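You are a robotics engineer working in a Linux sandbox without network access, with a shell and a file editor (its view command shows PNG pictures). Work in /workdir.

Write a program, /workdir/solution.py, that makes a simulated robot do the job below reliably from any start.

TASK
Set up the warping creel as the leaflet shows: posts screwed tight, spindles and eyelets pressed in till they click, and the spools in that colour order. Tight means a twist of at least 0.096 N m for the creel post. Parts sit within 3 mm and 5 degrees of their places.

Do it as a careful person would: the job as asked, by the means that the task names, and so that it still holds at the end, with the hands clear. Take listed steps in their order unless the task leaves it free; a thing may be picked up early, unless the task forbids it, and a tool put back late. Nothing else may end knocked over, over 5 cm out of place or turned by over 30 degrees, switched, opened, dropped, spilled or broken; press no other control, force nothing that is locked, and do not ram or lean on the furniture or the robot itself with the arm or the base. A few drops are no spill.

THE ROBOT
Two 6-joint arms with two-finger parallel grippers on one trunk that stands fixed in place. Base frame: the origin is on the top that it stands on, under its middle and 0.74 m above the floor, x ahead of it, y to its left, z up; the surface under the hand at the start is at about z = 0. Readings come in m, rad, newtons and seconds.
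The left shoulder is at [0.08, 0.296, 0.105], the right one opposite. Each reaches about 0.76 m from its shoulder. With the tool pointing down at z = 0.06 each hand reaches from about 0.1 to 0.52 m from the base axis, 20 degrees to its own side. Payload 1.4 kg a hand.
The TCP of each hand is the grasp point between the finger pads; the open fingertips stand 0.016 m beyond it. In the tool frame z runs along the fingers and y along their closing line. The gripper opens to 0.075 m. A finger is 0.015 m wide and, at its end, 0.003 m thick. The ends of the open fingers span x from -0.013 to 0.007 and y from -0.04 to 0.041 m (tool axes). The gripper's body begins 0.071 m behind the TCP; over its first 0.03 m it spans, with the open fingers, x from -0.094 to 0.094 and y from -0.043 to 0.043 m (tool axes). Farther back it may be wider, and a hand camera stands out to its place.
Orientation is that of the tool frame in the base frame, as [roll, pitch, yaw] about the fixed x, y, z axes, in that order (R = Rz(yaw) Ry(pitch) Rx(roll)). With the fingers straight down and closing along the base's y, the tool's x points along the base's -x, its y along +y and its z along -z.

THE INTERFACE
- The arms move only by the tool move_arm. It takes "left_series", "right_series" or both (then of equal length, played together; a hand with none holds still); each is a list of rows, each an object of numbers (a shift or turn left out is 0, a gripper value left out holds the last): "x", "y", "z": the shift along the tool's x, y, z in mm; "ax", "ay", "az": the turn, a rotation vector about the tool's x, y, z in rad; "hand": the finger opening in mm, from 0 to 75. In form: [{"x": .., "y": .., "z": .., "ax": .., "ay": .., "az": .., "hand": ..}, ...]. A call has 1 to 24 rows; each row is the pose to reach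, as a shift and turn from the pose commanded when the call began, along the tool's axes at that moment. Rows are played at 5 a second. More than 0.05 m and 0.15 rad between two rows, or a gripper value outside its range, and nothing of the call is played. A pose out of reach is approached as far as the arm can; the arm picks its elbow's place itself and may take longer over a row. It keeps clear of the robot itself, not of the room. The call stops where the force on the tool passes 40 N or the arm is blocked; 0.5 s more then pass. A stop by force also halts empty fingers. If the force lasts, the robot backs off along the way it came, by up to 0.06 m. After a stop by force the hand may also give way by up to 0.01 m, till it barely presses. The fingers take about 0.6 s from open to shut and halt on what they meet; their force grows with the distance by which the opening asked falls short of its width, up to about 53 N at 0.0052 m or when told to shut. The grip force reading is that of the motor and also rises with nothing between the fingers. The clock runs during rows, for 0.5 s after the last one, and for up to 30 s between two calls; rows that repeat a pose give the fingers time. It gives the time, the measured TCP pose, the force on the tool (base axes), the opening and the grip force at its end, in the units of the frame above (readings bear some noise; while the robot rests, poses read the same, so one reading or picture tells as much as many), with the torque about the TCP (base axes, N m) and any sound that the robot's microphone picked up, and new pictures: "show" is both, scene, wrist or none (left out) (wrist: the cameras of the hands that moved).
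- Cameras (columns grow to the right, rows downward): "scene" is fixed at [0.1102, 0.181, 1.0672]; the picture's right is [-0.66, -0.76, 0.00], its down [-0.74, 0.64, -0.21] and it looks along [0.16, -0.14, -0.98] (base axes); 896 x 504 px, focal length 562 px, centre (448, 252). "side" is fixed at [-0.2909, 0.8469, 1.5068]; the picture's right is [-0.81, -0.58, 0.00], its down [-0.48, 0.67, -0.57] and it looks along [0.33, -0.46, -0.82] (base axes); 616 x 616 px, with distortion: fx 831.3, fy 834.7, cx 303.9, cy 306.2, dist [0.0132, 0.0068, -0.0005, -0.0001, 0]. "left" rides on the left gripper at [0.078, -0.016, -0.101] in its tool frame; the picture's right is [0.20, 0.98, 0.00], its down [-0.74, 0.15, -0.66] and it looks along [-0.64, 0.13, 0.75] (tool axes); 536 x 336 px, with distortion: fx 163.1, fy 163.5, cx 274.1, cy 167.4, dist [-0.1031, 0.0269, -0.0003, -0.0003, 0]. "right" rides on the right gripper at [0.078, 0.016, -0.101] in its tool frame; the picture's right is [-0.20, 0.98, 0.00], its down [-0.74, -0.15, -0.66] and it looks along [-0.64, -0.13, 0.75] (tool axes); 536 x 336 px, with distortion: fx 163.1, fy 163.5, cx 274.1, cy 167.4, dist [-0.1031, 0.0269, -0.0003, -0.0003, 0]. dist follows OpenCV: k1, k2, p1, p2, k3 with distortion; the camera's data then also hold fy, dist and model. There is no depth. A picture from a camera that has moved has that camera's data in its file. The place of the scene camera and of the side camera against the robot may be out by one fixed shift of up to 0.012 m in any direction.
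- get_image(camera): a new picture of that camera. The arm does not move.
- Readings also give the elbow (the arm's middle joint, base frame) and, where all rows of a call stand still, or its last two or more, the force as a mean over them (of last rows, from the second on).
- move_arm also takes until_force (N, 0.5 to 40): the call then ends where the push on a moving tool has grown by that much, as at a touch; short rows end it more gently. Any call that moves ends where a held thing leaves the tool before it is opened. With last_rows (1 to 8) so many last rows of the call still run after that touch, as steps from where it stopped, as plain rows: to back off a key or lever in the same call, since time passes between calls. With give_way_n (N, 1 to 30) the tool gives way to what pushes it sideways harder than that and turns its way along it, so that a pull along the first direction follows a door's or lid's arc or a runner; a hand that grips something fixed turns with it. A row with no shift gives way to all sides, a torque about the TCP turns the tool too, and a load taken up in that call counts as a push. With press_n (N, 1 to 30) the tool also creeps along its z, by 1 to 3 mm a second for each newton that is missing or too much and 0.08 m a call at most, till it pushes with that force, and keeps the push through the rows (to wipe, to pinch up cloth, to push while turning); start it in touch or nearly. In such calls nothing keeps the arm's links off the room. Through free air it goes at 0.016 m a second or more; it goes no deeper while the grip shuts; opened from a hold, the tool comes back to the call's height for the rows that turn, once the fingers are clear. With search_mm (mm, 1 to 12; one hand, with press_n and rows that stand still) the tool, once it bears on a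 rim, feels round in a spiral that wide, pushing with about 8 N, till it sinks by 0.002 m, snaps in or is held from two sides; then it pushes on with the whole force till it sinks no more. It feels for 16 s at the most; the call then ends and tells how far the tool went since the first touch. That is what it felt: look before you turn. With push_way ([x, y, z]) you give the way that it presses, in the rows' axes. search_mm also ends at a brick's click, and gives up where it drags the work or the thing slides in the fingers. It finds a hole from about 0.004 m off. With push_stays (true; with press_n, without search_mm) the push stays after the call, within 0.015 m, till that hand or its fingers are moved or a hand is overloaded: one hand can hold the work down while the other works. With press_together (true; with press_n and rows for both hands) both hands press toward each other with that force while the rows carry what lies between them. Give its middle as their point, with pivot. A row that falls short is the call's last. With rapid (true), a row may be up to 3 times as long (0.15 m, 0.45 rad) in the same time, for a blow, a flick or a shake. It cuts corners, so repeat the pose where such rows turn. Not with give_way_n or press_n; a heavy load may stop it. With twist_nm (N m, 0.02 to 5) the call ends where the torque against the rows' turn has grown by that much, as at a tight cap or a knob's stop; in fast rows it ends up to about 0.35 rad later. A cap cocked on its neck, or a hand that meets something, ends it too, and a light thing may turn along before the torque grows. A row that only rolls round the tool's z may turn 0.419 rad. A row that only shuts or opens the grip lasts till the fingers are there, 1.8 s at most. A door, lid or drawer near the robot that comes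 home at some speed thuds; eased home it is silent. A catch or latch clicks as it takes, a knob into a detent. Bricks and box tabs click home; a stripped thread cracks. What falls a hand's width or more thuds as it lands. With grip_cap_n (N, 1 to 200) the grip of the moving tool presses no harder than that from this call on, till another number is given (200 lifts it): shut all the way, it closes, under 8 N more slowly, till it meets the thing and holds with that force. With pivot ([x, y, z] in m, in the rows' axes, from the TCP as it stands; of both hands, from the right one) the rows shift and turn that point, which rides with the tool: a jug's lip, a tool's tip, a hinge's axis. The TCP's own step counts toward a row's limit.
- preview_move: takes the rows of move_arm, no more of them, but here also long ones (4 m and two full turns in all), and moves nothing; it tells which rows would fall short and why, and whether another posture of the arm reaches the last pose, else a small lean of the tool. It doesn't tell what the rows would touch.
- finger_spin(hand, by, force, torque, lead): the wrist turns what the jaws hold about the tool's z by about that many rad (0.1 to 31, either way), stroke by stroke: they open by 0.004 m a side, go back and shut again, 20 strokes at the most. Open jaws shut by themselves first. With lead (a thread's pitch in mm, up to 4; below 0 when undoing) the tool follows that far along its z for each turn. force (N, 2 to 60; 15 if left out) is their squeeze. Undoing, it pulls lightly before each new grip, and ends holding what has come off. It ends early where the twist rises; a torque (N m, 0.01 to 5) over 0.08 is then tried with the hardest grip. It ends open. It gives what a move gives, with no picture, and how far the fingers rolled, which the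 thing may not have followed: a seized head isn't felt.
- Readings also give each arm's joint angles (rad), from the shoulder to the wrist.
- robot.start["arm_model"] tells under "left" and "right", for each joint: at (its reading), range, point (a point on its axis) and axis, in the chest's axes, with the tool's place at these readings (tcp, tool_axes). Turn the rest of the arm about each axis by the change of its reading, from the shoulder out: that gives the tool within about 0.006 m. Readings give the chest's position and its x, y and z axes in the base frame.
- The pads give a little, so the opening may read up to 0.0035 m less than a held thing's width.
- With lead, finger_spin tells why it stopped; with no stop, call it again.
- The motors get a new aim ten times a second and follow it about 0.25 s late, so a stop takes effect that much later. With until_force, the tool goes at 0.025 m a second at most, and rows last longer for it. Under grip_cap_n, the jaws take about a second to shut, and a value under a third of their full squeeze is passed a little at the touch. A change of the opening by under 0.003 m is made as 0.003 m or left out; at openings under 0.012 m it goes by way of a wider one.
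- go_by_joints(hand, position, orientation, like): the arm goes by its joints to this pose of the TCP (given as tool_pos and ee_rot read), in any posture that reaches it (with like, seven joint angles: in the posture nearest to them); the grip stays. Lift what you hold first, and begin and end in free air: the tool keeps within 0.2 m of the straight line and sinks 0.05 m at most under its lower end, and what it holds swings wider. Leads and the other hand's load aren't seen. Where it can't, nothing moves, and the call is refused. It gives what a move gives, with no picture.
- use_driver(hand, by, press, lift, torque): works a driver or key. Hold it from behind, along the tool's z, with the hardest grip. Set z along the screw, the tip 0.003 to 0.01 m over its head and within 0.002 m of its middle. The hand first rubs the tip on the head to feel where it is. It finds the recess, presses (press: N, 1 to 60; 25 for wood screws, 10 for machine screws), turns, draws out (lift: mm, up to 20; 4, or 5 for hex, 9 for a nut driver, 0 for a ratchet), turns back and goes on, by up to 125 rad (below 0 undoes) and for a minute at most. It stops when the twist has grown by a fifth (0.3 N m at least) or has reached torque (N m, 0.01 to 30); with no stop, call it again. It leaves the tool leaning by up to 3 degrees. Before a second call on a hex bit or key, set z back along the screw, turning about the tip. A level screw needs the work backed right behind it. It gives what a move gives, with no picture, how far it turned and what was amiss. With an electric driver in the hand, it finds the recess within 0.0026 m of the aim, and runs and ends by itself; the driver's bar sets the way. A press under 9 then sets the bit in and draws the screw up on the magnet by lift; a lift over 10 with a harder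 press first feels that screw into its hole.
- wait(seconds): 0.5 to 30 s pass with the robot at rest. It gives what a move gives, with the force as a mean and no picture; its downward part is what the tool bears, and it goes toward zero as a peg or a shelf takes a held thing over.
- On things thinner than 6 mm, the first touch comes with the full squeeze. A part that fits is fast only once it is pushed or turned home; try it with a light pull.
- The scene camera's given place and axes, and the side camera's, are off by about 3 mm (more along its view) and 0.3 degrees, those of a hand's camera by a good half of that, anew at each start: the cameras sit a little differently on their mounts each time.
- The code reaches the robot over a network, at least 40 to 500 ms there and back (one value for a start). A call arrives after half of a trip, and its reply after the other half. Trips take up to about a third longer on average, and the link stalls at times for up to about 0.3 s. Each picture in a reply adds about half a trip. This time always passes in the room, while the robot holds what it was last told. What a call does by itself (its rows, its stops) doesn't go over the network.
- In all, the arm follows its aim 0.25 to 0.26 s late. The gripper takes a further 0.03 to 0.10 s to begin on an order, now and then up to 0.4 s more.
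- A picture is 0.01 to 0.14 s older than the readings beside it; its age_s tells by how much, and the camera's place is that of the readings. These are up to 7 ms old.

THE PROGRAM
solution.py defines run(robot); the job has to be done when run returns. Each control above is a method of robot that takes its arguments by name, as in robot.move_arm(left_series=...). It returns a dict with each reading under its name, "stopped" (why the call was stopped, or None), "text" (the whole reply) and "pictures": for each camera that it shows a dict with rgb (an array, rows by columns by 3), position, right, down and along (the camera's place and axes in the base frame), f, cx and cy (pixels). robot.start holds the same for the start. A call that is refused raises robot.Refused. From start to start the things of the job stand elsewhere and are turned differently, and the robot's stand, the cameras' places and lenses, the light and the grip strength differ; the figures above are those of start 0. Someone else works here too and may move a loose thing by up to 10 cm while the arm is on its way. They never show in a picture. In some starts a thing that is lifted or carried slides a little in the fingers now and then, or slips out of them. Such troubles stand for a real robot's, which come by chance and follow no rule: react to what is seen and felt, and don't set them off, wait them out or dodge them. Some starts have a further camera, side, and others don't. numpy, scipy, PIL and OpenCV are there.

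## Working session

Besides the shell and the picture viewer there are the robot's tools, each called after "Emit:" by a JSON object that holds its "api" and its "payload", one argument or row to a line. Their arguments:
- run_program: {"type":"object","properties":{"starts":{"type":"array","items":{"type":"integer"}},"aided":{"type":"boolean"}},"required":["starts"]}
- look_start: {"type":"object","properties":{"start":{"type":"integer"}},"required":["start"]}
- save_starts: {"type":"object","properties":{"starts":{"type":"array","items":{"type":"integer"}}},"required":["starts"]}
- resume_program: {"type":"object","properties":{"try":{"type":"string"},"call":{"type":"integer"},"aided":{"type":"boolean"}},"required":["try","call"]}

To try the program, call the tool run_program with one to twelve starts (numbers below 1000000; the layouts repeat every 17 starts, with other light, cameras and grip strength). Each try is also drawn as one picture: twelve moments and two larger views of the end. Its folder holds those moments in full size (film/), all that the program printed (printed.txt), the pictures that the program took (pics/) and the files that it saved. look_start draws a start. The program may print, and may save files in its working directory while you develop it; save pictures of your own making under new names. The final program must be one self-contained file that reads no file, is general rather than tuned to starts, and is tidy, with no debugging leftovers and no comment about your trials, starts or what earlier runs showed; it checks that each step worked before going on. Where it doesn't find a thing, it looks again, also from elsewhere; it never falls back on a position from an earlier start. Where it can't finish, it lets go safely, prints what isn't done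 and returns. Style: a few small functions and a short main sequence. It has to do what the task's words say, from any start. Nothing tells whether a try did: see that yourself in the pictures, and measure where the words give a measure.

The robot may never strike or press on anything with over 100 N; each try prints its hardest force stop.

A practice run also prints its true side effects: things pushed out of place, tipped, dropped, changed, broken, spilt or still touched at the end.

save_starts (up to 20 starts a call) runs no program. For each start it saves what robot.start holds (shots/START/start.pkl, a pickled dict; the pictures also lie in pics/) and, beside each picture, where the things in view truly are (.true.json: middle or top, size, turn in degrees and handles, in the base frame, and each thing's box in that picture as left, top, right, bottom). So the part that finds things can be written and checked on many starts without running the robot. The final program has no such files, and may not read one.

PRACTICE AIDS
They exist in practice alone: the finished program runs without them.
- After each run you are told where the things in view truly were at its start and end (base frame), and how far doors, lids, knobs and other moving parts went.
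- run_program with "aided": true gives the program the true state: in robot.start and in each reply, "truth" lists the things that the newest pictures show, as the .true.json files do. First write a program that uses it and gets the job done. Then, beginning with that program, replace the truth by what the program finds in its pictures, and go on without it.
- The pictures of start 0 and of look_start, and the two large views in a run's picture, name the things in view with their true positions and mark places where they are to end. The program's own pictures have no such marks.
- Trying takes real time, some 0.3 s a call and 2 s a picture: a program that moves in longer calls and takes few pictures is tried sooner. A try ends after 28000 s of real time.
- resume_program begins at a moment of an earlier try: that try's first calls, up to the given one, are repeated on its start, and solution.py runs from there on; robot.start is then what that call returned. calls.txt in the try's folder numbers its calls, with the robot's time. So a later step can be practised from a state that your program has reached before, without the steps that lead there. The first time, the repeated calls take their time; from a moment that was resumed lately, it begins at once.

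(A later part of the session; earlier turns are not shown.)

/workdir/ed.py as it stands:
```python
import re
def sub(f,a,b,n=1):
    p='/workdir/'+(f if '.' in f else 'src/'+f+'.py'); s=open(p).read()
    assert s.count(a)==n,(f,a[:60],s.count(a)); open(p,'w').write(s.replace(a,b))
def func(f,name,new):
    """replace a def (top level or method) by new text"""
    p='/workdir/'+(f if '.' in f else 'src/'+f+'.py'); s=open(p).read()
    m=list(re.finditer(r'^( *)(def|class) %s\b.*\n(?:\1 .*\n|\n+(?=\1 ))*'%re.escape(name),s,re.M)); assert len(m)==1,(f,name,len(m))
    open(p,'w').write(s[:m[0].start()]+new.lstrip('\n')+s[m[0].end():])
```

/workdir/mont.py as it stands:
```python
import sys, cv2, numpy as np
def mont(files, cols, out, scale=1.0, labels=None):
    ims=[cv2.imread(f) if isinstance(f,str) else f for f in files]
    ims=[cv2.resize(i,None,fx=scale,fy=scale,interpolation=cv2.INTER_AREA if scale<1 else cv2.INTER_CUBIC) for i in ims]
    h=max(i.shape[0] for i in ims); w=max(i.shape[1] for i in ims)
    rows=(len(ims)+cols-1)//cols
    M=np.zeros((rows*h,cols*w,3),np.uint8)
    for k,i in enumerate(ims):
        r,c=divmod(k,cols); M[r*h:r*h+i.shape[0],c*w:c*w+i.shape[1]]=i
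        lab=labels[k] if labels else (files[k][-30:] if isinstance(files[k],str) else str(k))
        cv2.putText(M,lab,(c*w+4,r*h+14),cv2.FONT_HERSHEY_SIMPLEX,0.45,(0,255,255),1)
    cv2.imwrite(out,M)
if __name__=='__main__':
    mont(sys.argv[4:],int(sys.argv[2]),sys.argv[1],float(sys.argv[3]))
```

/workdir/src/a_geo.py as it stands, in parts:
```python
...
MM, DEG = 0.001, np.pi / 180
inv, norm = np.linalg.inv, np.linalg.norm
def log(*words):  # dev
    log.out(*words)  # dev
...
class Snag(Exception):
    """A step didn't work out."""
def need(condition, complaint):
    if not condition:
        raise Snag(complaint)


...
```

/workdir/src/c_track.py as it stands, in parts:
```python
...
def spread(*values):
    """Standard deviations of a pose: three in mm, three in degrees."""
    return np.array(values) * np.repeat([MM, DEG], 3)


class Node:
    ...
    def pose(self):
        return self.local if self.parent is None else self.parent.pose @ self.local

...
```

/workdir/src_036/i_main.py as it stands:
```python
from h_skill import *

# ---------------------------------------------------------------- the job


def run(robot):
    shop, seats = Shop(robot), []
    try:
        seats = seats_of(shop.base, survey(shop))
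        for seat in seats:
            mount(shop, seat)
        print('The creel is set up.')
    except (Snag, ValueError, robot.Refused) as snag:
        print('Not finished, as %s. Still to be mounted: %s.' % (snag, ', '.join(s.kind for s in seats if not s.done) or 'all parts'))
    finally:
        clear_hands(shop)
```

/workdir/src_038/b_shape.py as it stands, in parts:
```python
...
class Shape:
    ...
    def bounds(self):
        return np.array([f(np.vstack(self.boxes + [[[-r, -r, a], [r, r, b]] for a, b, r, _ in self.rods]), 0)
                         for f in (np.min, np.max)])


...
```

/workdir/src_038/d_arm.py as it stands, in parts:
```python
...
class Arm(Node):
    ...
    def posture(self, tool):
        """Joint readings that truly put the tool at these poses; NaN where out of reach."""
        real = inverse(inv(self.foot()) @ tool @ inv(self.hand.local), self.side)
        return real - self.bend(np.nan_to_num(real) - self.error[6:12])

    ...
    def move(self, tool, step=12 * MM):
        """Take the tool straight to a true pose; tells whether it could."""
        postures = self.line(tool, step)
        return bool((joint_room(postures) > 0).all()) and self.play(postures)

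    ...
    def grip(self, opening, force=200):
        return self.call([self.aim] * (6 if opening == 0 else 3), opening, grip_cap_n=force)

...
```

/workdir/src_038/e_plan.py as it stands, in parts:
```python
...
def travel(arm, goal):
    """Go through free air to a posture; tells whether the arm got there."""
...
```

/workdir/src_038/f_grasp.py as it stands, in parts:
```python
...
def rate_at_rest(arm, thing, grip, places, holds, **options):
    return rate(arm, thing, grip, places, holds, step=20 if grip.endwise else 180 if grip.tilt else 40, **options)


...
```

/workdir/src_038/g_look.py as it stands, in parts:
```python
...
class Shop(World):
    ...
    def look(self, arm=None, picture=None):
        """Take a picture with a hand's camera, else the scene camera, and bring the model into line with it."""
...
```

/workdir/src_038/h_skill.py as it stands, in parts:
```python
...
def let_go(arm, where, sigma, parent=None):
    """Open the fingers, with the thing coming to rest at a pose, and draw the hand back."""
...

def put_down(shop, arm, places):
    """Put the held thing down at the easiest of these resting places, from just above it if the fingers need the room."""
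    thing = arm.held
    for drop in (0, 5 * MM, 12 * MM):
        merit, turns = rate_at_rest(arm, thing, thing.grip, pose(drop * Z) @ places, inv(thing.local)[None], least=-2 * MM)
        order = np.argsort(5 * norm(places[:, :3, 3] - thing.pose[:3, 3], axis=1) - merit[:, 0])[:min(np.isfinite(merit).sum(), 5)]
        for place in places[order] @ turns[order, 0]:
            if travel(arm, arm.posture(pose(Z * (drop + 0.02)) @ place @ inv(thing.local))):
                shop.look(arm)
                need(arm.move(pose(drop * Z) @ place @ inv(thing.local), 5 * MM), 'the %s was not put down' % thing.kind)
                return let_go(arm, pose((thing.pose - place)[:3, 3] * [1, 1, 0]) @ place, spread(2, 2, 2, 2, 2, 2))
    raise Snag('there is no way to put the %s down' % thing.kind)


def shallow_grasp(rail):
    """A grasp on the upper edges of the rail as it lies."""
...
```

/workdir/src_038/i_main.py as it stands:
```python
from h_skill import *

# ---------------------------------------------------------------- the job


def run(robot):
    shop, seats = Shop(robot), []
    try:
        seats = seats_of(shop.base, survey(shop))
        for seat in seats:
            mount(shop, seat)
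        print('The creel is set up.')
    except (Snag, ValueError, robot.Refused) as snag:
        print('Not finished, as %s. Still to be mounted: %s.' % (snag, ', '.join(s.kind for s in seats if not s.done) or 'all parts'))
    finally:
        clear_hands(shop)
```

```bash
cd /workdir; python - <<'E'
from ed import *
func('h_skill','put_down','''def put_down(shop, arm, places):
    """Put the held thing down at the easiest of these places; if the hand needs the room, from just above or at a slant."""
    thing, foot = arm.held, pose(Z * arm.held.shape.bounds[0, 2])
    for drop, slant in ((0, 0), (5, 0), (12, 0), (3, 20), (3, 45)):
        poised = pose(drop * MM * Z) @ places @ foot @ pose((0, 0, 0), -Y * min(slant * DEG, thing.grip.tilt)) @ inv(foot)
        merit, turns = rate_at_rest(arm, thing, thing.grip, poised, inv(thing.local)[None], least=-2 * MM)
        order = np.argsort(5 * norm(places[:, :3, 3] - thing.pose[:3, 3], axis=1) - merit[:, 0])[:min(np.isfinite(merit).sum(), 5)]
        log('   put down', drop, slant, len(places), np.isfinite(merit).sum())
        for goal, place in zip(poised[order] @ turns[order, 0], places[order] @ turns[order, 0]):
            if travel(arm, arm.posture(pose(0.02 * Z) @ goal @ inv(thing.local))):
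                shop.look(arm)
                need(arm.move(goal @ inv(thing.local), 5 * MM), 'the %s was not put down' % thing.kind)
                return let_go(arm, pose((thing.pose - goal)[:3, 3] * [1, 1, 0]) @ place, spread(2, 2, 2, 2, 2, 2))
    raise Snag('there is no way to put the %s down' % thing.kind)
''')
E
grep CHECKPOINT runs/036_start91/log.txt | tail -7; ls runs/038_start106/film; python - <<'E'
import cv2,glob,sys
sys.path[:0]=['/workdir']
from mont import mont
fs=sorted(glob.glob('/workdir/runs/038_start106/pics/*left.png'),key=lambda f:int(f.split('/')[-1].split('_')[0]))
print([f.split('/')[-1][:-9] for f in fs])
E
```

```text
 626 1456 CHECKPOINT 8 cpu 187
 661 1544 CHECKPOINT 9 cpu 199
 707 1642 CHECKPOINT 10 cpu 217
 761 1779 CHECKPOINT 11 cpu 247
 806 1879 CHECKPOINT 12 cpu 257
 848 1975 CHECKPOINT 13 cpu 271
 936 2167 CHECKPOINT 14 cpu 308
00_0s.png
01_78s.png
02_138s.png
03_224s.png
04_359s.png
05_499s.png
06_769s.png
07_955s.png
08_1184s.png
09_1462s.png
10_1656s.png
11_1972s.png
['000', '020', '022', '028', '034', '037', '039', '043', '048', '054', '057', '062', '066', '077', '088', '098', '107', '117', '126', '135', '145', '148', '150', '153', '158', '161', '164', '169', '173', '182', '191', '200', '209', '218', '226', '235', '244', '252', '261', '269', '278', '282', '284', '288', '292', '295', '298', '301', '303', '306', '311', '316', '319', '323', '328', '336', '338', '345', '348', '350', '353', '357', '362', '365', '369', '375', '379', '387', '389', '396', '400', '402', '405', '409', '414', '417', '423', '427', '434', '436', '443', '448', '450', '452', '454', '458', '462', '468', '472', '476', '480', '488', '490', '497', '514', '520', '529', '536', '545', '549', '555', '558', '563', '569', '581', '586', '590', '595', '599', '605', '619',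 '622', '634', '637', '641', '644', '648', '653', '658', '663', '665', '668', '672', '675', '681', '685', '689', '692', '696', '700', '719', '723', '725', '728', '750', '765', '770', '772', '780', '815', '830', '834', '836', '843', '859', '876', '879', '881', '888', '905', '920', '924', '926', '933']
```

View /workdir/runs/038_start106/film.png

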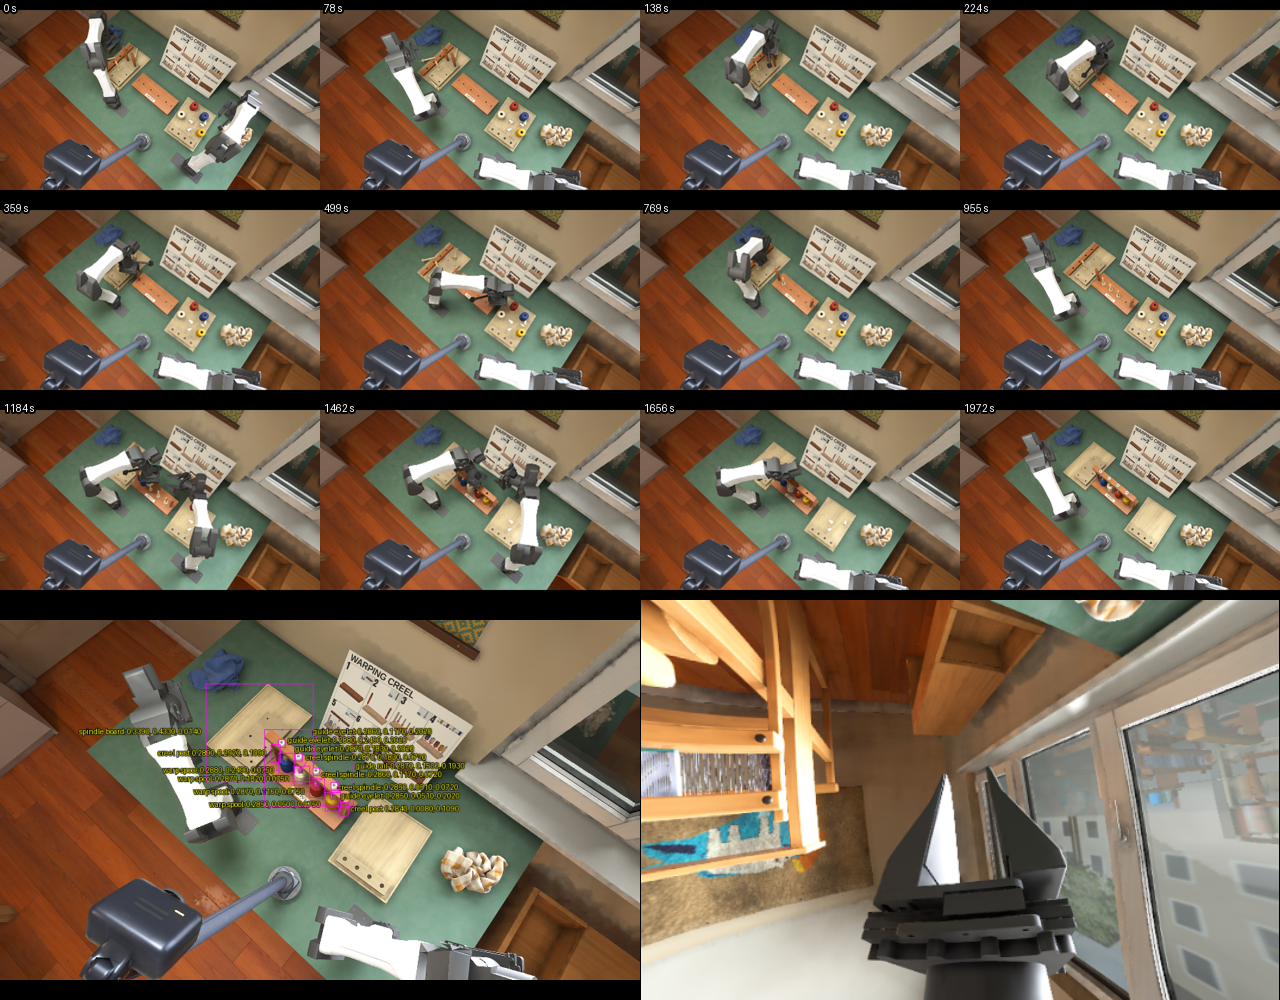

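```bash
cd /workdir; ls; ls src; wc -l src/*.py solution.py; cat stub.py; cat devrun.py; cat build.py
```

```text
__pycache__
aid.py
arm0.py
b1.py
b2.py
b3.py
b4.py
b4.sh
b5.py
b6.py
bench_eye.py
bench_rail.py
build.py
built_029.py
built_038.py
cam.py
cmp.py
d1.py
d10.py
d11.py
d12.py
d13.py
d2.py
d3.py
d4.py
d5.py
d6.py
d7.py
d8.py
d9.py
data
dev.py
devrun.py
dims.py
ds.py
e1.py
e2.py
e3.py
e4.py
e5.py
e6.py
e7.py
e8.py
ed.py
gv.py
kin.py
lab.py
last.sh
lc.sh
lg.sh
mont.py
mv.py
old_g_skill.txt
ov.py
p1.py
p2.py
p3.py
p4.py
p5.py
p6.py
pics
runs
shots
show.py
solution.py
src
src_019
src_027
src_029
src_034
src_036
src_038
st.py
start0
stub.py
study.py
study2.py
study3.py
study4.py
study5.py
t1.py
t10.py
t11.py
t12.py
t13.py
t14.py
t15.py
t16.py
t17.py
t18.py
t19.py
t2.py
t20.py
t21.py
t22.py
t23.py
t24.py
t25.py
t26.py
t27.py
t3.py
t4.py
t5.py
t6.py
t7.py
t8.py
t9.py
tr.py
v
vis.py
__pycache__
a_geo.py
b_shape.py
c2_find.py
c_track.py
d_arm.py
e_plan.py
f_grasp.py
g_look.py
h_skill.py
i_main.py
   118 src/a_geo.py
   223 src/b_shape.py
   261 src/c2_find.py
   348 src/c_track.py
   197 src/d_arm.py
   189 src/e_plan.py
   219 src/f_grasp.py
   322 src/g_look.py
   495 src/h_skill.py
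    16 src/i_main.py
  2347 solution.py
  4735 total
import sys; sys.path[:0]=['/workdir']
import devrun
def run(robot): devrun.job(robot)
"""dev only: runs the job with logging and checkpoints"""
import os; os.environ['OMP_NUM_THREADS']='1'; os.environ['OPENBLAS_NUM_THREADS']='1'
import sys,pickle,time,traceback,shutil
if not os.path.exists('src'): shutil.copytree('/workdir/src','src',ignore=shutil.ignore_patterns('__pycache__'))
sys.path[:0]=[os.path.abspath('src'),'/workdir']
from i_main import *
import g_look,h_skill
cv2.setNumThreads(1)
np.set_printoptions(precision=1,suppress=True,linewidth=170)
def extra(r): return [l[:160] for l in r['text'].split('\n') if l.strip() and not l.startswith(('t:','left_','right_','chest','left joints','right joints','stops so far'))]
class Rec:
    now=None
    def __init__(s,robot): s.real=robot; s.start=robot.start; s.n=0; s.t=0; s.last=None; Rec.now=s
    def __getstate__(s): return dict(n=s.n,t=s.t,start=None,last=None)
    def __getattr__(s,k):
        if k.startswith('__') or k=='real': raise AttributeError(k)
        f=getattr(s.real,k)
        if k=='Refused': return f
        def g(**kw):
            s.n+=1; r=s.last=f(**kw); s.t=r.get('t',s.t); e=extra(r) if k!='get_image' else []
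            if e: log('   !!',e)
            return r
        return g
def log(*w):
    with open('log.txt','a') as f: print('%4d %4.0f'%(Rec.now.n,Rec.now.t),*w,file=f)
_call=Arm.call
def call(arm,aims,opening=None,**o):
    q0=arm.q; ok=_call(arm,aims,opening,**o)
    with open('moves.pkl','ab') as f: pickle.dump(dict(n=Rec.now.n,side=arm.side,q0=q0,q=arm.q,aims=inverse(np.array(aims),arm.side),way=arm.way,ok=ok,held=arm.held and arm.held.kind,lag=arm.lag,force=arm.force,
       who=[f.name for f in traceback.extract_stack()[-7:-1]]),f)
    return ok
Arm.call=call
import a_geo; a_geo.log.out=log
import zlib,io
class Slim(pickle.Pickler):
    def persistent_id(s,o):
        if isinstance(o,Shape): return ('shape',[k for k,v in SHAPES.items() if v is o][0])
        if isinstance(o,Rec): return ('rec',)
        if isinstance(o,dict) and 'text' in o: return ('reply',o.get('text'))
        if isinstance(o,np.ndarray) and o.ndim==2 and o.shape[0]==o.shape[1]>100 and o.dtype==float: return ('cov',o.astype(np.float32))
def snap(shop,n):
    os.makedirs('st',exist_ok=True); b=io.BytesIO(); Slim(b).dump(shop); open('st/%d.z'%n,'wb').write(zlib.compress(b.getvalue(),1))
_look=Shop.look
def look(shop,arm=None,picture=None):
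    before=[(t.kind,t.pose) for t in shop.seen]; snap(shop,Rec.now.n+(picture is None))
    v=_look(shop,arm,picture); R=Rec.now
    rec=dict(n=R.n,name=arm.side if arm else 'scene',pose=v.pose,focal=v.focal,centre=v.centre,dist=v.dist,mask=np.packbits(v.mask>0),size=v.mask.shape,fitted=v.fitted,
      things=[(t.kind,t.pose,t.trust,v.tally.get(t),t.parent.__class__.__name__ if t.parent is None else (t.parent.kind or 'hand')) for t in shop.seen],before=before,
      hands=[(a.hand.pose,a.opening,a.q) for a in shop.arms],truth=(R.last or {}).get('truth'))
    with open('looks.pkl','ab') as f: pickle.dump(rec,f)
    if not v.fitted and v.tally: log('   unfitted look',rec['name'])
    return v
Shop.look=look
def save(name,shop,seats):
    pickle.dump((shop,seats),open('ck%s.pkl'%name,'wb')); log('CHECKPOINT',name,'cpu %.0f'%time.process_time())
def load(path):
    shop,seats=pickle.load(open(path,'rb'))
    for t in shop.nodes:
        if t.kind: t.shape=SHAPES[t.kind]
    return shop,seats
def job(robot,resume=None,upto=99,skip=()):
    seats=[]
    if resume:
        shop,seats=load('/workdir/runs/'+resume); shop.robot.real=robot; Rec.now=shop.robot
    else: shop=Shop(Rec(robot))
    try:
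        if not resume: seats=seats_of(shop.base,survey(shop)); save('s',shop,seats)
        for i,seat in enumerate(seats[:upto]):
            if not seat.done and i not in skip: mount(shop,seat); save(i,shop,seats)
        log('ALL DONE')
    except Exception:
        log(traceback.format_exc()); print('FAILED',sys.exc_info()[1]); save('x',shop,seats)
    clear_hands(shop); log('end cpu %.0f'%time.process_time())
"""dev: concatenates src into the final program"""
import re,ast,sys
ORDER='a_geo b_shape c_track c2_find d_arm e_plan f_grasp g_look h_skill i_main'.split()
out=[]
for name in ORDER:
    lines=[l for l in open('/workdir/src/%s.py'%name).read().split('\n') if not re.match(r'from [a-i]2?_\w+ import \*',l) and not l.endswith('# dev') and not re.match(r'\s*log\(',l)]
    out.append('\n'.join(lines).strip('\n'))
text='\n\n\n'.join(out)+'\n'
text=re.sub(r'\n{4,}','\n\n\n',text)
names=[t.id for n in ast.parse(text).body if isinstance(n,ast.Assign) for x in n.targets for t in ast.walk(x) if isinstance(t,ast.Name)]+[n.name for n in ast.parse(text).body if hasattr(n,'name')]
assert len(names)==len(set(names)),[n for n in names if names.count(n)>1]
print('unused:',[n for n in names if len(re.findall(r'\b%s\b'%n,text))<2])
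assert not re.search(r'(?<![\w.])log\(',text)
open(sys.argv[1] if len(sys.argv)>1 else '/workdir/solution.py','w').write(text); print(len(text.split('\n')),'lines',len(text),'bytes')
```

```bash
cd /workdir; cat src/h_skill.py
```

```text
from g_look import *

# ---------------------------------------------------------------- handling the parts

NEAR, HOOK_TILT, PATIENCE = 5 * MM, 14 * DEG, 2400
EASED_GRIP, TURNING_GRIP, TIGHT, THREAD_TURNS, PUSHES = 1, 28, 0.11, 4.4, (8, 14, 19, 24, 28, 32, 35)


class Seat:
    """The place of a part on the part in another seat."""

    def __init__(self, kind, on, place, turn=0.0, part=None):
        self.kind, self.on, self.local, self.part = kind, on, pose(place, Z * turn), part
        self.done, self.presses = False, 0

    def at(self, height=0.0):
        return self.on.part.pose @ self.local @ pose(Z * height)

    def holds(self, thing):
        return thing.pose[2, 2] > 0.95 and norm((thing.pose - self.at())[:3, 3]) < 5 * MM


def has_hold(arm, grip):
    """Whether the fingers stand as far apart as they do with this grip."""
    return abs(arm.opening - grip.width + 1.3 * MM) < 2.7 * MM


def loosen(arm, share=1.0):
    """Allow that the held thing may have slid between the pads."""
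    arm.world.doubt(arm.held, share * SLIDE, arm.hand.pose)


def jog(fixture, size):
    """Allow that a fixture may have been pushed by about size mm."""
    fixture.world.forget(fixture, 1, size * spread(1, 1, 0, 0, 0, 0.3))


def reach_for(shop, thing, grasp):
    """Put the open fingers round a thing, drawing back while they come to rest beside the mark; gives the last view."""
    arm, drift = turn_of(grasp.arm), np.zeros(3)
    start = stand_off(arm, thing.pose @ grasp.turn @ grasp.hold, grasp.opening)
    need(set_opening(arm, grasp.opening) and travel(arm, arm.posture(start)), 'there is no way to the ' + thing.kind)
    for attempt in range(3):
        view = shop.look(arm)
        need(min(other.trust for other in shop.loose()) > LOST, 'things have moved')
        mark = thing.pose @ grasp.turn @ grasp.hold
        need(arm.move(pose(-drift) @ mark, 7 * MM), 'the hand stopped short of the ' + thing.kind)
        miss = (arm.hand.pose - mark)[:3, 3]
        log('   reached', miss / MM, arm.force)
        if norm(miss) < (3.5 + attempt) * MM and miss[2] < 3.5 * MM:
            return view
        drift, force = np.clip(drift + 0.6 * miss, -4 * MM, 4 * MM), norm(arm.force)
        need(arm.move(start) and force < 14, 'something is in the way of the fingers')
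    raise Snag('the fingers do not get round the ' + thing.kind)


def disturbed(before, after):
    """Whether a fixture that one view showed clearly is no longer at its place in the next."""
    tallies = [np.c_[tally, after.tally[thing]] for thing, tally in before.tally.items() if thing.kind in FIXTURES]
    return any(expected.min() > 25 and 0.45 * (shown / expected)[0] > max((shown / expected)[1], 0.18) for expected, shown in tallies)


def take(shop, thing, grasp):
    """Pick a thing up and lift it clear."""
    arm, before = grasp.arm, reach_for(shop, thing, grasp)
    arm.grip(0, grasp.grip.force)
    grips = [grasp.grip] + [GRIPS[thing.kind], *MAKESHIFTS.get(thing.kind, [])] * (grasp.grip is not GRIPS[thing.kind])
    thing.grip = next((grip for grip in grips if has_hold(arm, grip)), grasp.grip)
    hand = arm.hand.pose
    miss = twist(inv(hand) @ thing.pose @ grasp.turn @ grasp.hold)
    log('   gripped %.1f' % (arm.opening / MM), miss / spread(*[1] * 6))
    for kind in FIXTURES[1:]:
        jog(shop[kind], 0.3)
    if arm.opening < 7 * MM:
        shop.phantoms.append((thing.shape, middle(thing)))
    if not has_hold(arm, thing.grip):
        arm.grip(grasp.opening)
        raise Snag('the fingers missed the ' + thing.kind)
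    thing.place(hand @ pose(miss[:3] * (X + Z), miss[3:] * Y) @ inv(grasp.hold), spread(1.2, 0.4, 1.2, 0.5, 3, 0.5), arm.hand, hand)
    arm.held = thing
    need(arm.move(pose(Z * LIFT) @ hand, 5 * MM) and has_hold(arm, thing.grip), 'the %s did not come up' % thing.kind)
    if disturbed(before, shop.look(arm)):
        arm.move(hand, 5 * MM)
        let_go(arm, thing.pose, spread(3, 3, 2, 3, 3, 3))
        raise Snag('the tray came up with the ' + thing.kind)


def let_go(arm, where, sigma, parent=None):
    """Open the fingers, with the thing coming to rest at a pose, and draw the hand back."""
    thing = arm.held
    arm.grip(thing.grip.width + 0.7 * thing.grip.spare)
    arm.held = None
    thing.place(where, sigma, parent)
    arm.world.look(arm)
    arm.move(stand_off(arm, arm.hand.pose, arm.opening), 7 * MM)


def put_down(shop, arm, places):
    """Put the held thing down at the easiest of these places; if the hand needs the room, from just above or at a slant."""
    thing, foot = arm.held, pose(Z * arm.held.shape.bounds[0, 2])
    for drop, slant in ((0, 0), (5, 0), (12, 0), (3, 20), (3, 45)):
        poised = pose(drop * MM * Z) @ places @ foot @ pose((0, 0, 0), -Y * min(slant * DEG, thing.grip.tilt)) @ inv(foot)
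        merit, turns = rate_at_rest(arm, thing, thing.grip, poised, inv(thing.local)[None], least=-2 * MM)
        order = np.argsort(5 * norm(places[:, :3, 3] - thing.pose[:3, 3], axis=1) - merit[:, 0])[:min(np.isfinite(merit).sum(), 5)]
        log('   put down', drop, slant, len(places), np.isfinite(merit).sum())
        for goal, place in zip(poised[order] @ turns[order, 0], places[order] @ turns[order, 0]):
            if travel(arm, arm.posture(pose(0.02 * Z) @ goal @ inv(thing.local))):
                shop.look(arm)
                need(arm.move(goal @ inv(thing.local), 5 * MM), 'the %s was not put down' % thing.kind)
                return let_go(arm, pose((thing.pose - goal)[:3, 3] * [1, 1, 0]) @ place, spread(2, 2, 2, 2, 2, 2))
    raise Snag('there is no way to put the %s down' % thing.kind)


def shallow_grasp(rail):
    """A grasp on the upper edges of the rail as it lies."""
    level, width, height = section(rail)
    grip, options = GRIPS['rail']._replace(width=width), []
    for arm, x in itertools.product(rail.world.arms, (0, 0.03, -0.03, 0.06, -0.06)):
        tools = level @ [about_z(yaw) @ grasp_pose((x, height / 2), lean * DEG, 0.008) for yaw in (0, np.pi) for lean in range(-45, 46, 15)]
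        merits = ease(arm, tools, width, width + grip.spare, LIFT, [rail], 0) - 40 * abs(x) - 10 * tools[:, 2, 2]
        options.append(Grasp(merits.max(), arm, grip, inv(rail.pose) @ tools[merits.argmax()], width + grip.spare, np.eye(4)))
    return max(options, key=lambda grasp: grasp.merit)


def tip_over(shop, rail):
    """Give the rail a quarter turn toward lying with its holes up: stand it on an edge, past its balance, and let it go."""
    (level, width, height), grasp = section(rail), shallow_grasp(rail)
    need(np.isfinite(grasp.merit), 'the rail cannot be grasped')
    arm, lie, roll, opening = grasp.arm, inv(level) @ rail.pose, np.arctan2(width, height) + 10 * DEG, width + 0.008
    take(shop, rail, grasp)
    places, ways = resting_places(rail, 1500)[:, None], np.array([[way] for way in (1, -1) if way * lie[1, 2] > -0.7])
    poised, fallen = (np.vstack(places @ pose(Z * (width * np.sin(angle) + height * np.cos(angle)) / 2 - shift * ways * Y, ways * angle * X) @ lie)
                      for angle, shift in ((roll, 0), (np.pi / 2, 0.01)))
    tools = poised @ inv(rail.local)
    q = arm.posture(np.array([pose(LIFT * Z) @ tools, tools, tools @ pose(-0.035 * Z)]))
    good = np.flatnonzero((room(q) > 0.06).all(0))[:300]
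    need(len(good), 'there is no room to tip the rail over')
    gaps = np.array([clearance(arm, each[good], opening, alone=True) for each in q])
    merit = np.minimum(gaps - np.array([[20], [-3], [4]]) * MM, 3 * MM).min(0) - MM * effort(arm, q[0, good])
    log('   tip', len(good), np.sort(merit)[-3:] / MM, gaps[:, merit.argmax()] / MM)
    for i in good[np.argsort(-merit)[:min(np.sum(merit > -8 * MM), 5)]]:
        if travel(arm, q[0, i]):
            shop.look(arm)
            need(arm.move(pose(-1.5 * MM * Z) @ poised[i] @ inv(rail.local), 4 * MM), 'the rail was not put down')
            log('   poised', twist(inv(poised[i]) @ rail.pose) / spread(*[1] * 6), arm.force)
            arm.grip(opening)
            arm.held = None
            settle(rail, fallen[i], 2)
            arm.move(tools[i] @ pose(-0.035 * Z), 5 * MM)
            return
    raise Snag('there is no room to tip the rail over')


class Fitting:
    """Guides the part in an arm's fingers into its seat, while the other hand's camera watches from the side."""

    def __init__(self, arm, seat):
        self.arm, self.seat, self.part, self.grip, self.shop = arm, seat, arm.held, arm.held.grip, arm.world
        merit, turns = rate_at_seat(arm, self.part, seat, inv(self.part.local)[None], least=-2 * MM)
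        need(np.isfinite(merit[0]), 'the %s is held awry' % seat.kind)
        self.turn, tips = turns[0], np.outer(POST_ROW, X) if seat.kind == 'rail' else [Z * self.part.shape.bounds[0, 2]]
        self.tips = np.array(sorted(tips, key=lambda tip: norm(apply(self.part.local, tip))))
        self.aims = np.tile(Z * (self.grip.entry + HOVER), (len(tips), 1))
        self.misses, self.lean = [[] for _ in tips], np.zeros(3)

    def homes(self):
        return apply(self.seat.at() @ self.turn, self.tips)

    def offsets(self):
        """Where each tip of the part is against its home."""
        return apply(self.part.pose, self.tips) - self.homes()

    def drifts(self):
        """How far each tip is wont to end beside its aim."""
        return np.array([sum(misses, np.zeros(3)) / (len(misses) + 0.5) for misses in self.misses])

    def tool(self):
        """The tool pose that puts the tips at their aims."""
        centre, aims = self.homes().mean(0), self.aims - self.drifts()
        levers = self.homes() - centre
        turn = self.lean + np.cross(levers, aims).sum(0) / (np.square(levers).sum() + 1e-9)
        return pose(centre + aims.mean(0), turn) @ pose(-centre) @ self.seat.at() @ self.turn @ inv(self.part.local)

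    def check(self, moved):
        need(moved and has_hold(self.arm, self.grip), 'the %s met something' % self.seat.kind)

    def go(self, k, height, step):
        self.aims[k, 2] = height
        self.check(self.arm.move(self.tool(), step))

    def watch(self, k):
        """Bring the other hand's camera to where it sees a tip well, from another side than before."""
        other, ring = self.arm.other, 7 * MM * heading(np.arange(4) * np.pi / 2)
        points = apply(self.part.pose, self.tips[k]) + np.vstack([0 * Z, ring, ring + 8 * MM * Z, 0.03 * Z, 0.06 * Z])
        eyes = [arm.camera.pose[:3, 3] for arm in (self.arm, other)][:1 + bool(self.misses[k])]
        any(travel(other, q) for q in viewpoints(other, points, (0.16, 0.38), eyes, sideways=True)[:6])

    def look(self, share):
        loosen(self.arm, share)
        views = [self.shop.look(arm) for arm in self.shop.arms]
        if share == 1 and self.seat.kind in ('post', 'spindle'):
            slide_into_place(self.part, views)
        need(self.part.trust > LOST, 'the %s is not to be seen in the hand' % self.seat.kind)

    def approach(self, k, aside):
        """Bring a tip to a point just over its hole."""
        self.aims[k] = Z * (self.grip.entry + NEAR) + aside
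        for _ in range(4):
            if norm((self.offsets() - self.aims)[k] * [1, 1, 0.3]) < 1.2 * MM:
                return
            self.check(self.arm.move(self.tool(), 3 * MM) if k else self.arm.creep(self.tool()))
            log('     near', self.offsets()[k] / MM)
            self.misses[k].append((self.offsets() - self.aims + self.drifts())[k].clip(-5 * MM, 5 * MM))

    def sinks(self, k):
        """Lower a tip into its hole; tells whether it went along, by the arm's readings and then by the pictures."""
        for depth in (5 * MM, min(self.grip.entry - self.grip.release + MM, 11 * MM)):
            self.go(k, self.grip.entry - depth, 3 * MM)
            log('     sink %.0f' % (depth / MM), self.offsets()[k] / MM, self.arm.force)
            if self.offsets()[k, 2] > self.grip.entry - 1.2 * MM - 0.3 * depth:
                return False
        self.look(0.3)
        log('     seen', self.offsets()[k] / MM)
        return self.offsets()[k, 2] < self.grip.entry - 4 * MM and norm(self.offsets()[k, :2]) < 4 * MM

    def enter(self, k):
        """Get one tip into its hole, trying again a little aside while it lands on the rim."""
        entry = self.grip.entry
        for attempt in range(13):
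            if attempt % 6 == 0:
                self.watch(k)
            self.look(0.3 if attempt % 3 else 1)
            log('   hover', k, attempt, self.offsets()[k] / MM, 'in hand', twist(self.part.local) / spread(*[1] * 6))
            self.approach(k, heading(2.4 * attempt) * np.clip(0.35 * (attempt - 3), 0, 2.5) * MM)
            if attempt:
                if self.sinks(k):
                    return
                self.go(k, entry + HOVER, 6 * MM)
                jog(self.shop.base, 0.2)
        raise Snag('the %s does not go in' % self.seat.kind)

    def lower(self):
        if self.offsets()[:, 2].max() > self.grip.release + 0.02:
            park(self.arm.other)
        self.go(slice(None), self.grip.release - MM, 5 * MM)
        log('   down', self.offsets().ravel() / MM, self.arm.force)
        need((self.offsets()[:, 2] < self.grip.entry - 2.5 * MM).all(), 'the %s sticks' % self.seat.kind)

    def run(self):
        need(any(travel(self.arm, self.arm.posture(pose(Z * more) @ self.tool())) for more in (0.01, 0)),
             'there is no way to the seat of the ' + self.seat.kind)
        for k in range(len(self.tips)):
            self.enter(k)
        self.lower()
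        self.seat.part = self.part
        jog(self.shop.base, 0.3)
        let_go(self.arm, self.seat.at(self.grip.release - MM), spread(0.3, 0.3, 2, 0.5, 0.5, 0), self.seat.on.part)
        self.shop.look(self.arm.other)
        log('   seated', twist(inv(self.seat.at()) @ self.part.pose) / spread(*[1] * 6), self.part.trust)
        need(self.part.trust > LOST, 'the %s did not stay in its seat' % self.seat.kind)


class Hooking(Fitting):
    """Fits a stubby peg whose place in the fingers is vague: it is drawn tilted over its hole till its low edge catches."""

    def aim(self, way, along, aside, height):
        """Aim at the pose in which the peg leans toward a level way; the rest is in mm from the hole's mouth."""
        self.lean = HOOK_TILT * np.cross(Z, way)
        self.aims[0] = (along * way + aside * np.cross(Z, way) + height * Z) * MM + self.grip.entry * Z
        return self.tool()

    def ways(self):
        """Level ways toward which the arm has room to tilt the peg, the best first."""
        closing = self.arm.hand.pose[:3, 1]
        ways = heading(np.arctan2(closing[1], closing[0]) + np.arange(8) * np.pi / 4)
        q = self.arm.posture(np.array([[self.aim(way, along, 0, height) for along, height in ((0, -6), (-9, 6), (7, 0))] for way in ways]))
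        gaps = clearance(self.arm, np.nan_to_num(q[:, 0]), alone=True)
        merit = 20 * np.minimum(room(q).min(1), 0.12) + np.minimum(gaps / MM, 2) - np.abs(ways @ closing)
        return ways[np.argsort(-merit)[:np.sum((room(q).min(1) > 0.02) & (gaps > -2 * MM))]]

    def depth(self):
        return self.grip.entry - self.offsets()[0, 2]

    def catches(self, way, aside):
        """Draw the peg along a line over the hole, from the flat beside it; tells whether it dropped."""
        across = np.cross(Z, way)
        for along, height in ((-9, 5), (-9, -8), (-5, -8), (-2, -8), (1, -8), (4, -8), (7, -8)):
            if not self.arm.move(self.aim(way, along, aside, height), 3 * MM):
                return False
            log('     hook', self.offsets()[0] @ np.c_[way, across] / MM, '%.1f' % (self.depth() / MM))
            if along == -9:
                self.flat = self.depth()
            if self.depth() > min(self.flat + 2.5 * MM, 6 * MM):
                return True
            if along in (-9, 4):
                self.misses[0].append(across * np.clip((self.offsets() - self.aims + self.drifts())[0] @ across, -4 * MM, 4 * MM))
        return self.depth() > 3 * MM and self.flat < 2 * MM

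    def sunk(self):
        return self.depth() > min(self.flat + 6.5 * MM, 7.5 * MM)

    def rights(self):
        """Let the caught peg swing in an eased grip while its head is brought over the hole; tells whether it went deep."""
        self.misses, self.aims = [[]], self.offsets()
        self.go(0, self.aims[0, 2] - MM, 2 * MM)
        self.arm.grip(0, EASED_GRIP)
        closing = unit(self.arm.hand.pose[:3, 1] * [1, 1, 0])
        over = closing * (self.offsets()[0] @ closing)
        log('     eased', self.offsets()[0] / MM, self.arm.force, '%.1f' % (self.arm.opening / MM))
        for aside in (0, 3, -3, 0):
            if not self.sunk():
                self.lean, self.aims[0] = np.zeros(3), over + aside * MM * np.cross(closing, Z)
                self.go(0, self.grip.release - 3 * MM, 2 * MM)
                log('     sink', self.offsets()[0] / MM, self.arm.force)
        return self.sunk() and norm(self.offsets()[0, :2]) < 8 * MM

    def enter(self, k):
        for turn in range(2):
            self.watch(k)
            self.look(1)
            log('   hover', k, turn, self.offsets()[k] / MM, 'in hand', twist(self.part.local) / spread(*[1] * 6))
            for way in self.ways()[:turn + 1][-1:]:
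                for aside in (0, 2.3, -2.3, 4.5, -4.5):
                    if self.catches(way, aside) and self.rights():
                        return
                    self.aims = self.offsets()
                    self.go(k, self.grip.entry + 8 * MM, 5 * MM)
                    self.arm.grip(0, self.grip.force)
                    jog(self.shop.base, 0.2)
        raise Snag('the %s does not go in' % self.seat.kind)

    def lower(self):
        """A peg that has sunk is let go however deep it gets: pulling it back would lift the rail."""
        self.aims = self.offsets() * [1, 1, 0] + Z * (self.grip.release - 2 * MM)
        self.arm.move(self.tool(), 2 * MM)
        log('   down', self.offsets().ravel() / MM, self.arm.force)


def drag(arm, q):
    """Play a stroke; gives the mean torque that the wrist bore in it."""
    torques = []
    for part in np.array_split(q[1:], 2):
        need(arm.play(part, rest=0) or 'left the tool' in arm.reply['text'], 'the post could not be turned')
        torques += [STIFFNESS[5] * arm.strain[5], arm.reply[arm.side + '_wrist_torque'][2]]
    return np.mean(torques)


def screw(shop, seat):
    """Turn a post stroke by stroke till the fingers, with a squeeze that twists well enough, twice slip on it."""
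    post = seat.part
    arm, hold = turning_hold(post)
    q = stroke(turn_of(arm), post, hold)
    need(len(q) > 6 and set_opening(arm, 0.04) and travel(arm, arm.posture(stand_off(arm, arm.tool(q[0]), 0.04))),
         'there is no way to turn the post')
    shop.look(arm)
    need(post.trust > LOST and arm.move(arm.tool(stroke(arm, post, hold)[0]), 7 * MM), 'the post is not within reach')
    turned, slips = 0, 0
    while (slips < 2 or turned < THREAD_TURNS) and turned < 2 * THREAD_TURNS:
        q = stroke(arm, post, hold)
        need(arm.play(q[:1]) and arm.grip(0, TURNING_GRIP) and has_hold(arm, post.grip), 'the fingers missed the post')
        torque = drag(arm, q)
        arm.grip(0.036)
        torque += drag(arm, q[::-1])
        turned, slips = turned + (len(q) - 1) * 6.5 / 360, (slips + 1) * (torque > TIGHT)
        jog(shop.base, 2.5 if slips else 0.5)
        shop.forget(post, 1, spread(0, 0, 0.6, 0, 0, 0))
        shop.look(arm)
        log('   stroke %.2f torque %.2f' % (turned, torque), twist(inv(seat.at()) @ post.pose) / spread(*[1] * 6))
    arm.move(stand_off(arm, arm.hand.pose, arm.opening), 7 * MM)
    need(slips >= 2, 'the post does not tighten')


def press(shop, seat):
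    """Bear down on a part with the shut fingertips, ever harder, till it clicks."""
    part = seat.part
    top = Z * part.shape.bounds[1, 2]
    options = sorted((option for arm in shop.arms for option in push_poses(arm, apply(part.pose, top))), key=lambda o: o[0])
    for _, arm, tool in options[:5]:
        if set_opening(turn_of(arm), 0) and travel(arm, arm.posture(pose(apply(part.pose, top) + 0.014 * Z) @ tool)):
            break
    else:
        raise Snag('there is no way to press the ' + seat.kind)
    for height in (5 * MM, -2 * MM):
        shop.look(arm)
        need(part.trust > LOST and arm.move(pose(apply(part.pose, top) + height * Z) @ tool, 3 * MM), 'the %s is not within reach' % seat.kind)
    q, clicks, seat.presses = arm.q, arm.clicks, seat.presses + 1
    give = yielding(arm, q, apply(part.pose, top))
    log('   press', arm.side, 'lean %.0f' % (np.arccos(-tool[2, 2]) / DEG), give * 30 / DEG)
    for force in PUSHES:
        if not arm.steer([forward(np.clip(q + force * give, LOW + 0.003, HIGH - 0.003), arm.side)] * 2) or arm.clicks > clicks:
            break
        log('    push', force, arm.force, (arm.q - q) / DEG)
    arm.steer([forward(q + share * force * give, arm.side) for share in (0.6, 0.3, 0, 0)])
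    arm.move(pose(apply(part.pose, top) + 0.014 * Z) @ tool, 5 * MM)
    jog(shop.base, 1)
    shop.look(arm)
    need(arm.clicks > clicks, 'the %s did not click' % seat.kind)


def bring(shop, seat):
    """Fetch a part and set it into its seat; if no one grasp will do for that, put it down in between."""
    for _ in range(6):
        thing = fetch(shop, seat.kind)
        if seat.holds(thing):
            seat.part = thing
            return thing.place(seat.at(2 * MM), spread(0.3, 0.3, 2, 0.5, 0.5, 0), seat.on.part)
        if seat.kind == 'rail' and thing.pose[2, 2] < 0.7:
            tip_over(shop, thing)
            continue
        grasp, rest = plan(thing, seat)
        need(grasp, 'the %s cannot be grasped' % seat.kind)
        log(' ', seat.kind, middle(thing) / MM, grasp.arm.side, 'merit %.1f' % grasp.merit, twist(grasp.hold) / spread(*[1] * 6), 'rest' if rest is not None else '')
        take(shop, thing, grasp)
        if rest is None:
            return (Hooking if seat.kind == 'eyelet' else Fitting)(grasp.arm, seat).run()
        put_down(shop, grasp.arm, rest[None])
        thing.tries = -1
    raise Snag('the %s cannot be brought to its seat' % seat.kind)


def lift_out(arm):
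    """Raise the held thing straight up till it is clear of everything, or as far as the arm can."""
    tools = pose(Z * np.arange(0.02, 0.125, 0.01)[:, None]) @ arm.hand.pose
    tools = tools[np.cumprod(joint_room(arm.posture(tools)) > 0.01) > 0]
    if len(tools):
        arm.move(tools[np.minimum(clearance(arm, arm.posture(tools), load=load_of(arm), alone=True), 0.02).argmax()], 5 * MM)


def free_hands(shop):
    """Get both hands empty and clear of things."""
    for arm in shop.arms:
        thing = arm.held
        if thing and has_hold(arm, thing.grip):
            lift_out(turn_of(arm))
            put_down(shop, arm, resting_places(thing))
        elif thing:
            thing.place(thing.pose, np.zeros(6))
            arm.held, thing.trust = None, 2 * LOST
        if clearance(arm, arm.q[None]) < 0.01:
            arm.grip(min(arm.opening + 0.008, 0.075))
            arm.move(stand_off(arm, arm.hand.pose, arm.opening), 7 * MM)


def recover(shop, seat):
    """After a snag, empty the hands and find again what has left its place; an eyelet that won't click may have."""
    free_hands(shop)
    if seat.part and (seat.part.trust < LOST or seat.kind == 'eyelet' and seat.presses > 2):
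        part, trust = seat.part, seat.part.trust
        part.place(part.pose, np.zeros(6))
        part.trust, part.tries, seat.part, seat.presses = trust, -1, None, 0
    catch_up(shop, [])
    need(seat.on.part.trust > 10 * LOST, 'the %s has left its place' % seat.on.kind)


def mount(shop, seat):
    """Fill a seat and make its part fast, with fresh tries after snags."""
    deadline, shop.berth = shop.clock() + PATIENCE, BERTH
    for attempt in itertools.count():
        try:
            if attempt:
                recover(shop, seat)
            if seat.part is None:
                bring(shop, seat)
            if seat.kind in FASTENING:
                FASTENING[seat.kind](shop, seat)
            seat.part.place(seat.at(), spread(0.2, 0.2, 0.3, 0.15, 0.15, 0), seat.on.part)
            seat.done = True
            return
        except (Snag, ValueError, shop.robot.Refused) as snag:
            log('SNAG', snag, '' if isinstance(snag, Snag) else __import__('traceback').format_exc())
            need(attempt < 24 and shop.clock() < deadline, str(snag))
            for arm in shop.arms:
                arm.shunned.append(arm.q)


FASTENING = {'post': screw, 'spindle': press, 'eyelet': press}


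def seats_of(base, colours):
    """The seats of the creel, in the order of the leaflet."""
    base = Seat('base', None, (0, 0, 0), part=base)
    posts = [Seat('post', base, (0, y, BASE_TOP)) for y in POST_ROW]
    spindles = [Seat('spindle', base, (0, y, BASE_TOP)) for y in ROW]
    spools = [Seat(colour, spindle, (0, 0, 0.005)) for colour, spindle in zip(colours, spindles)]
    rail = Seat('rail', base, (0, 0, BASE_TOP + POST_HEIGHT), 90 * DEG)
    return [*posts, *spindles, *spools, rail, *(Seat('eyelet', rail, (x, 0, RAIL_HEIGHT)) for x in ROW)]


def clear_hands(shop):
    """Put down what is still held and fold both arms away."""
    for step, subject in [(free_hands, shop)] + [(park, arm) for arm in shop.arms * 2]:
        try:
            step(subject)
        except (Snag, ValueError, shop.robot.Refused) as snag:
            print('The hands may not be clear, as %s.' % snag)
```

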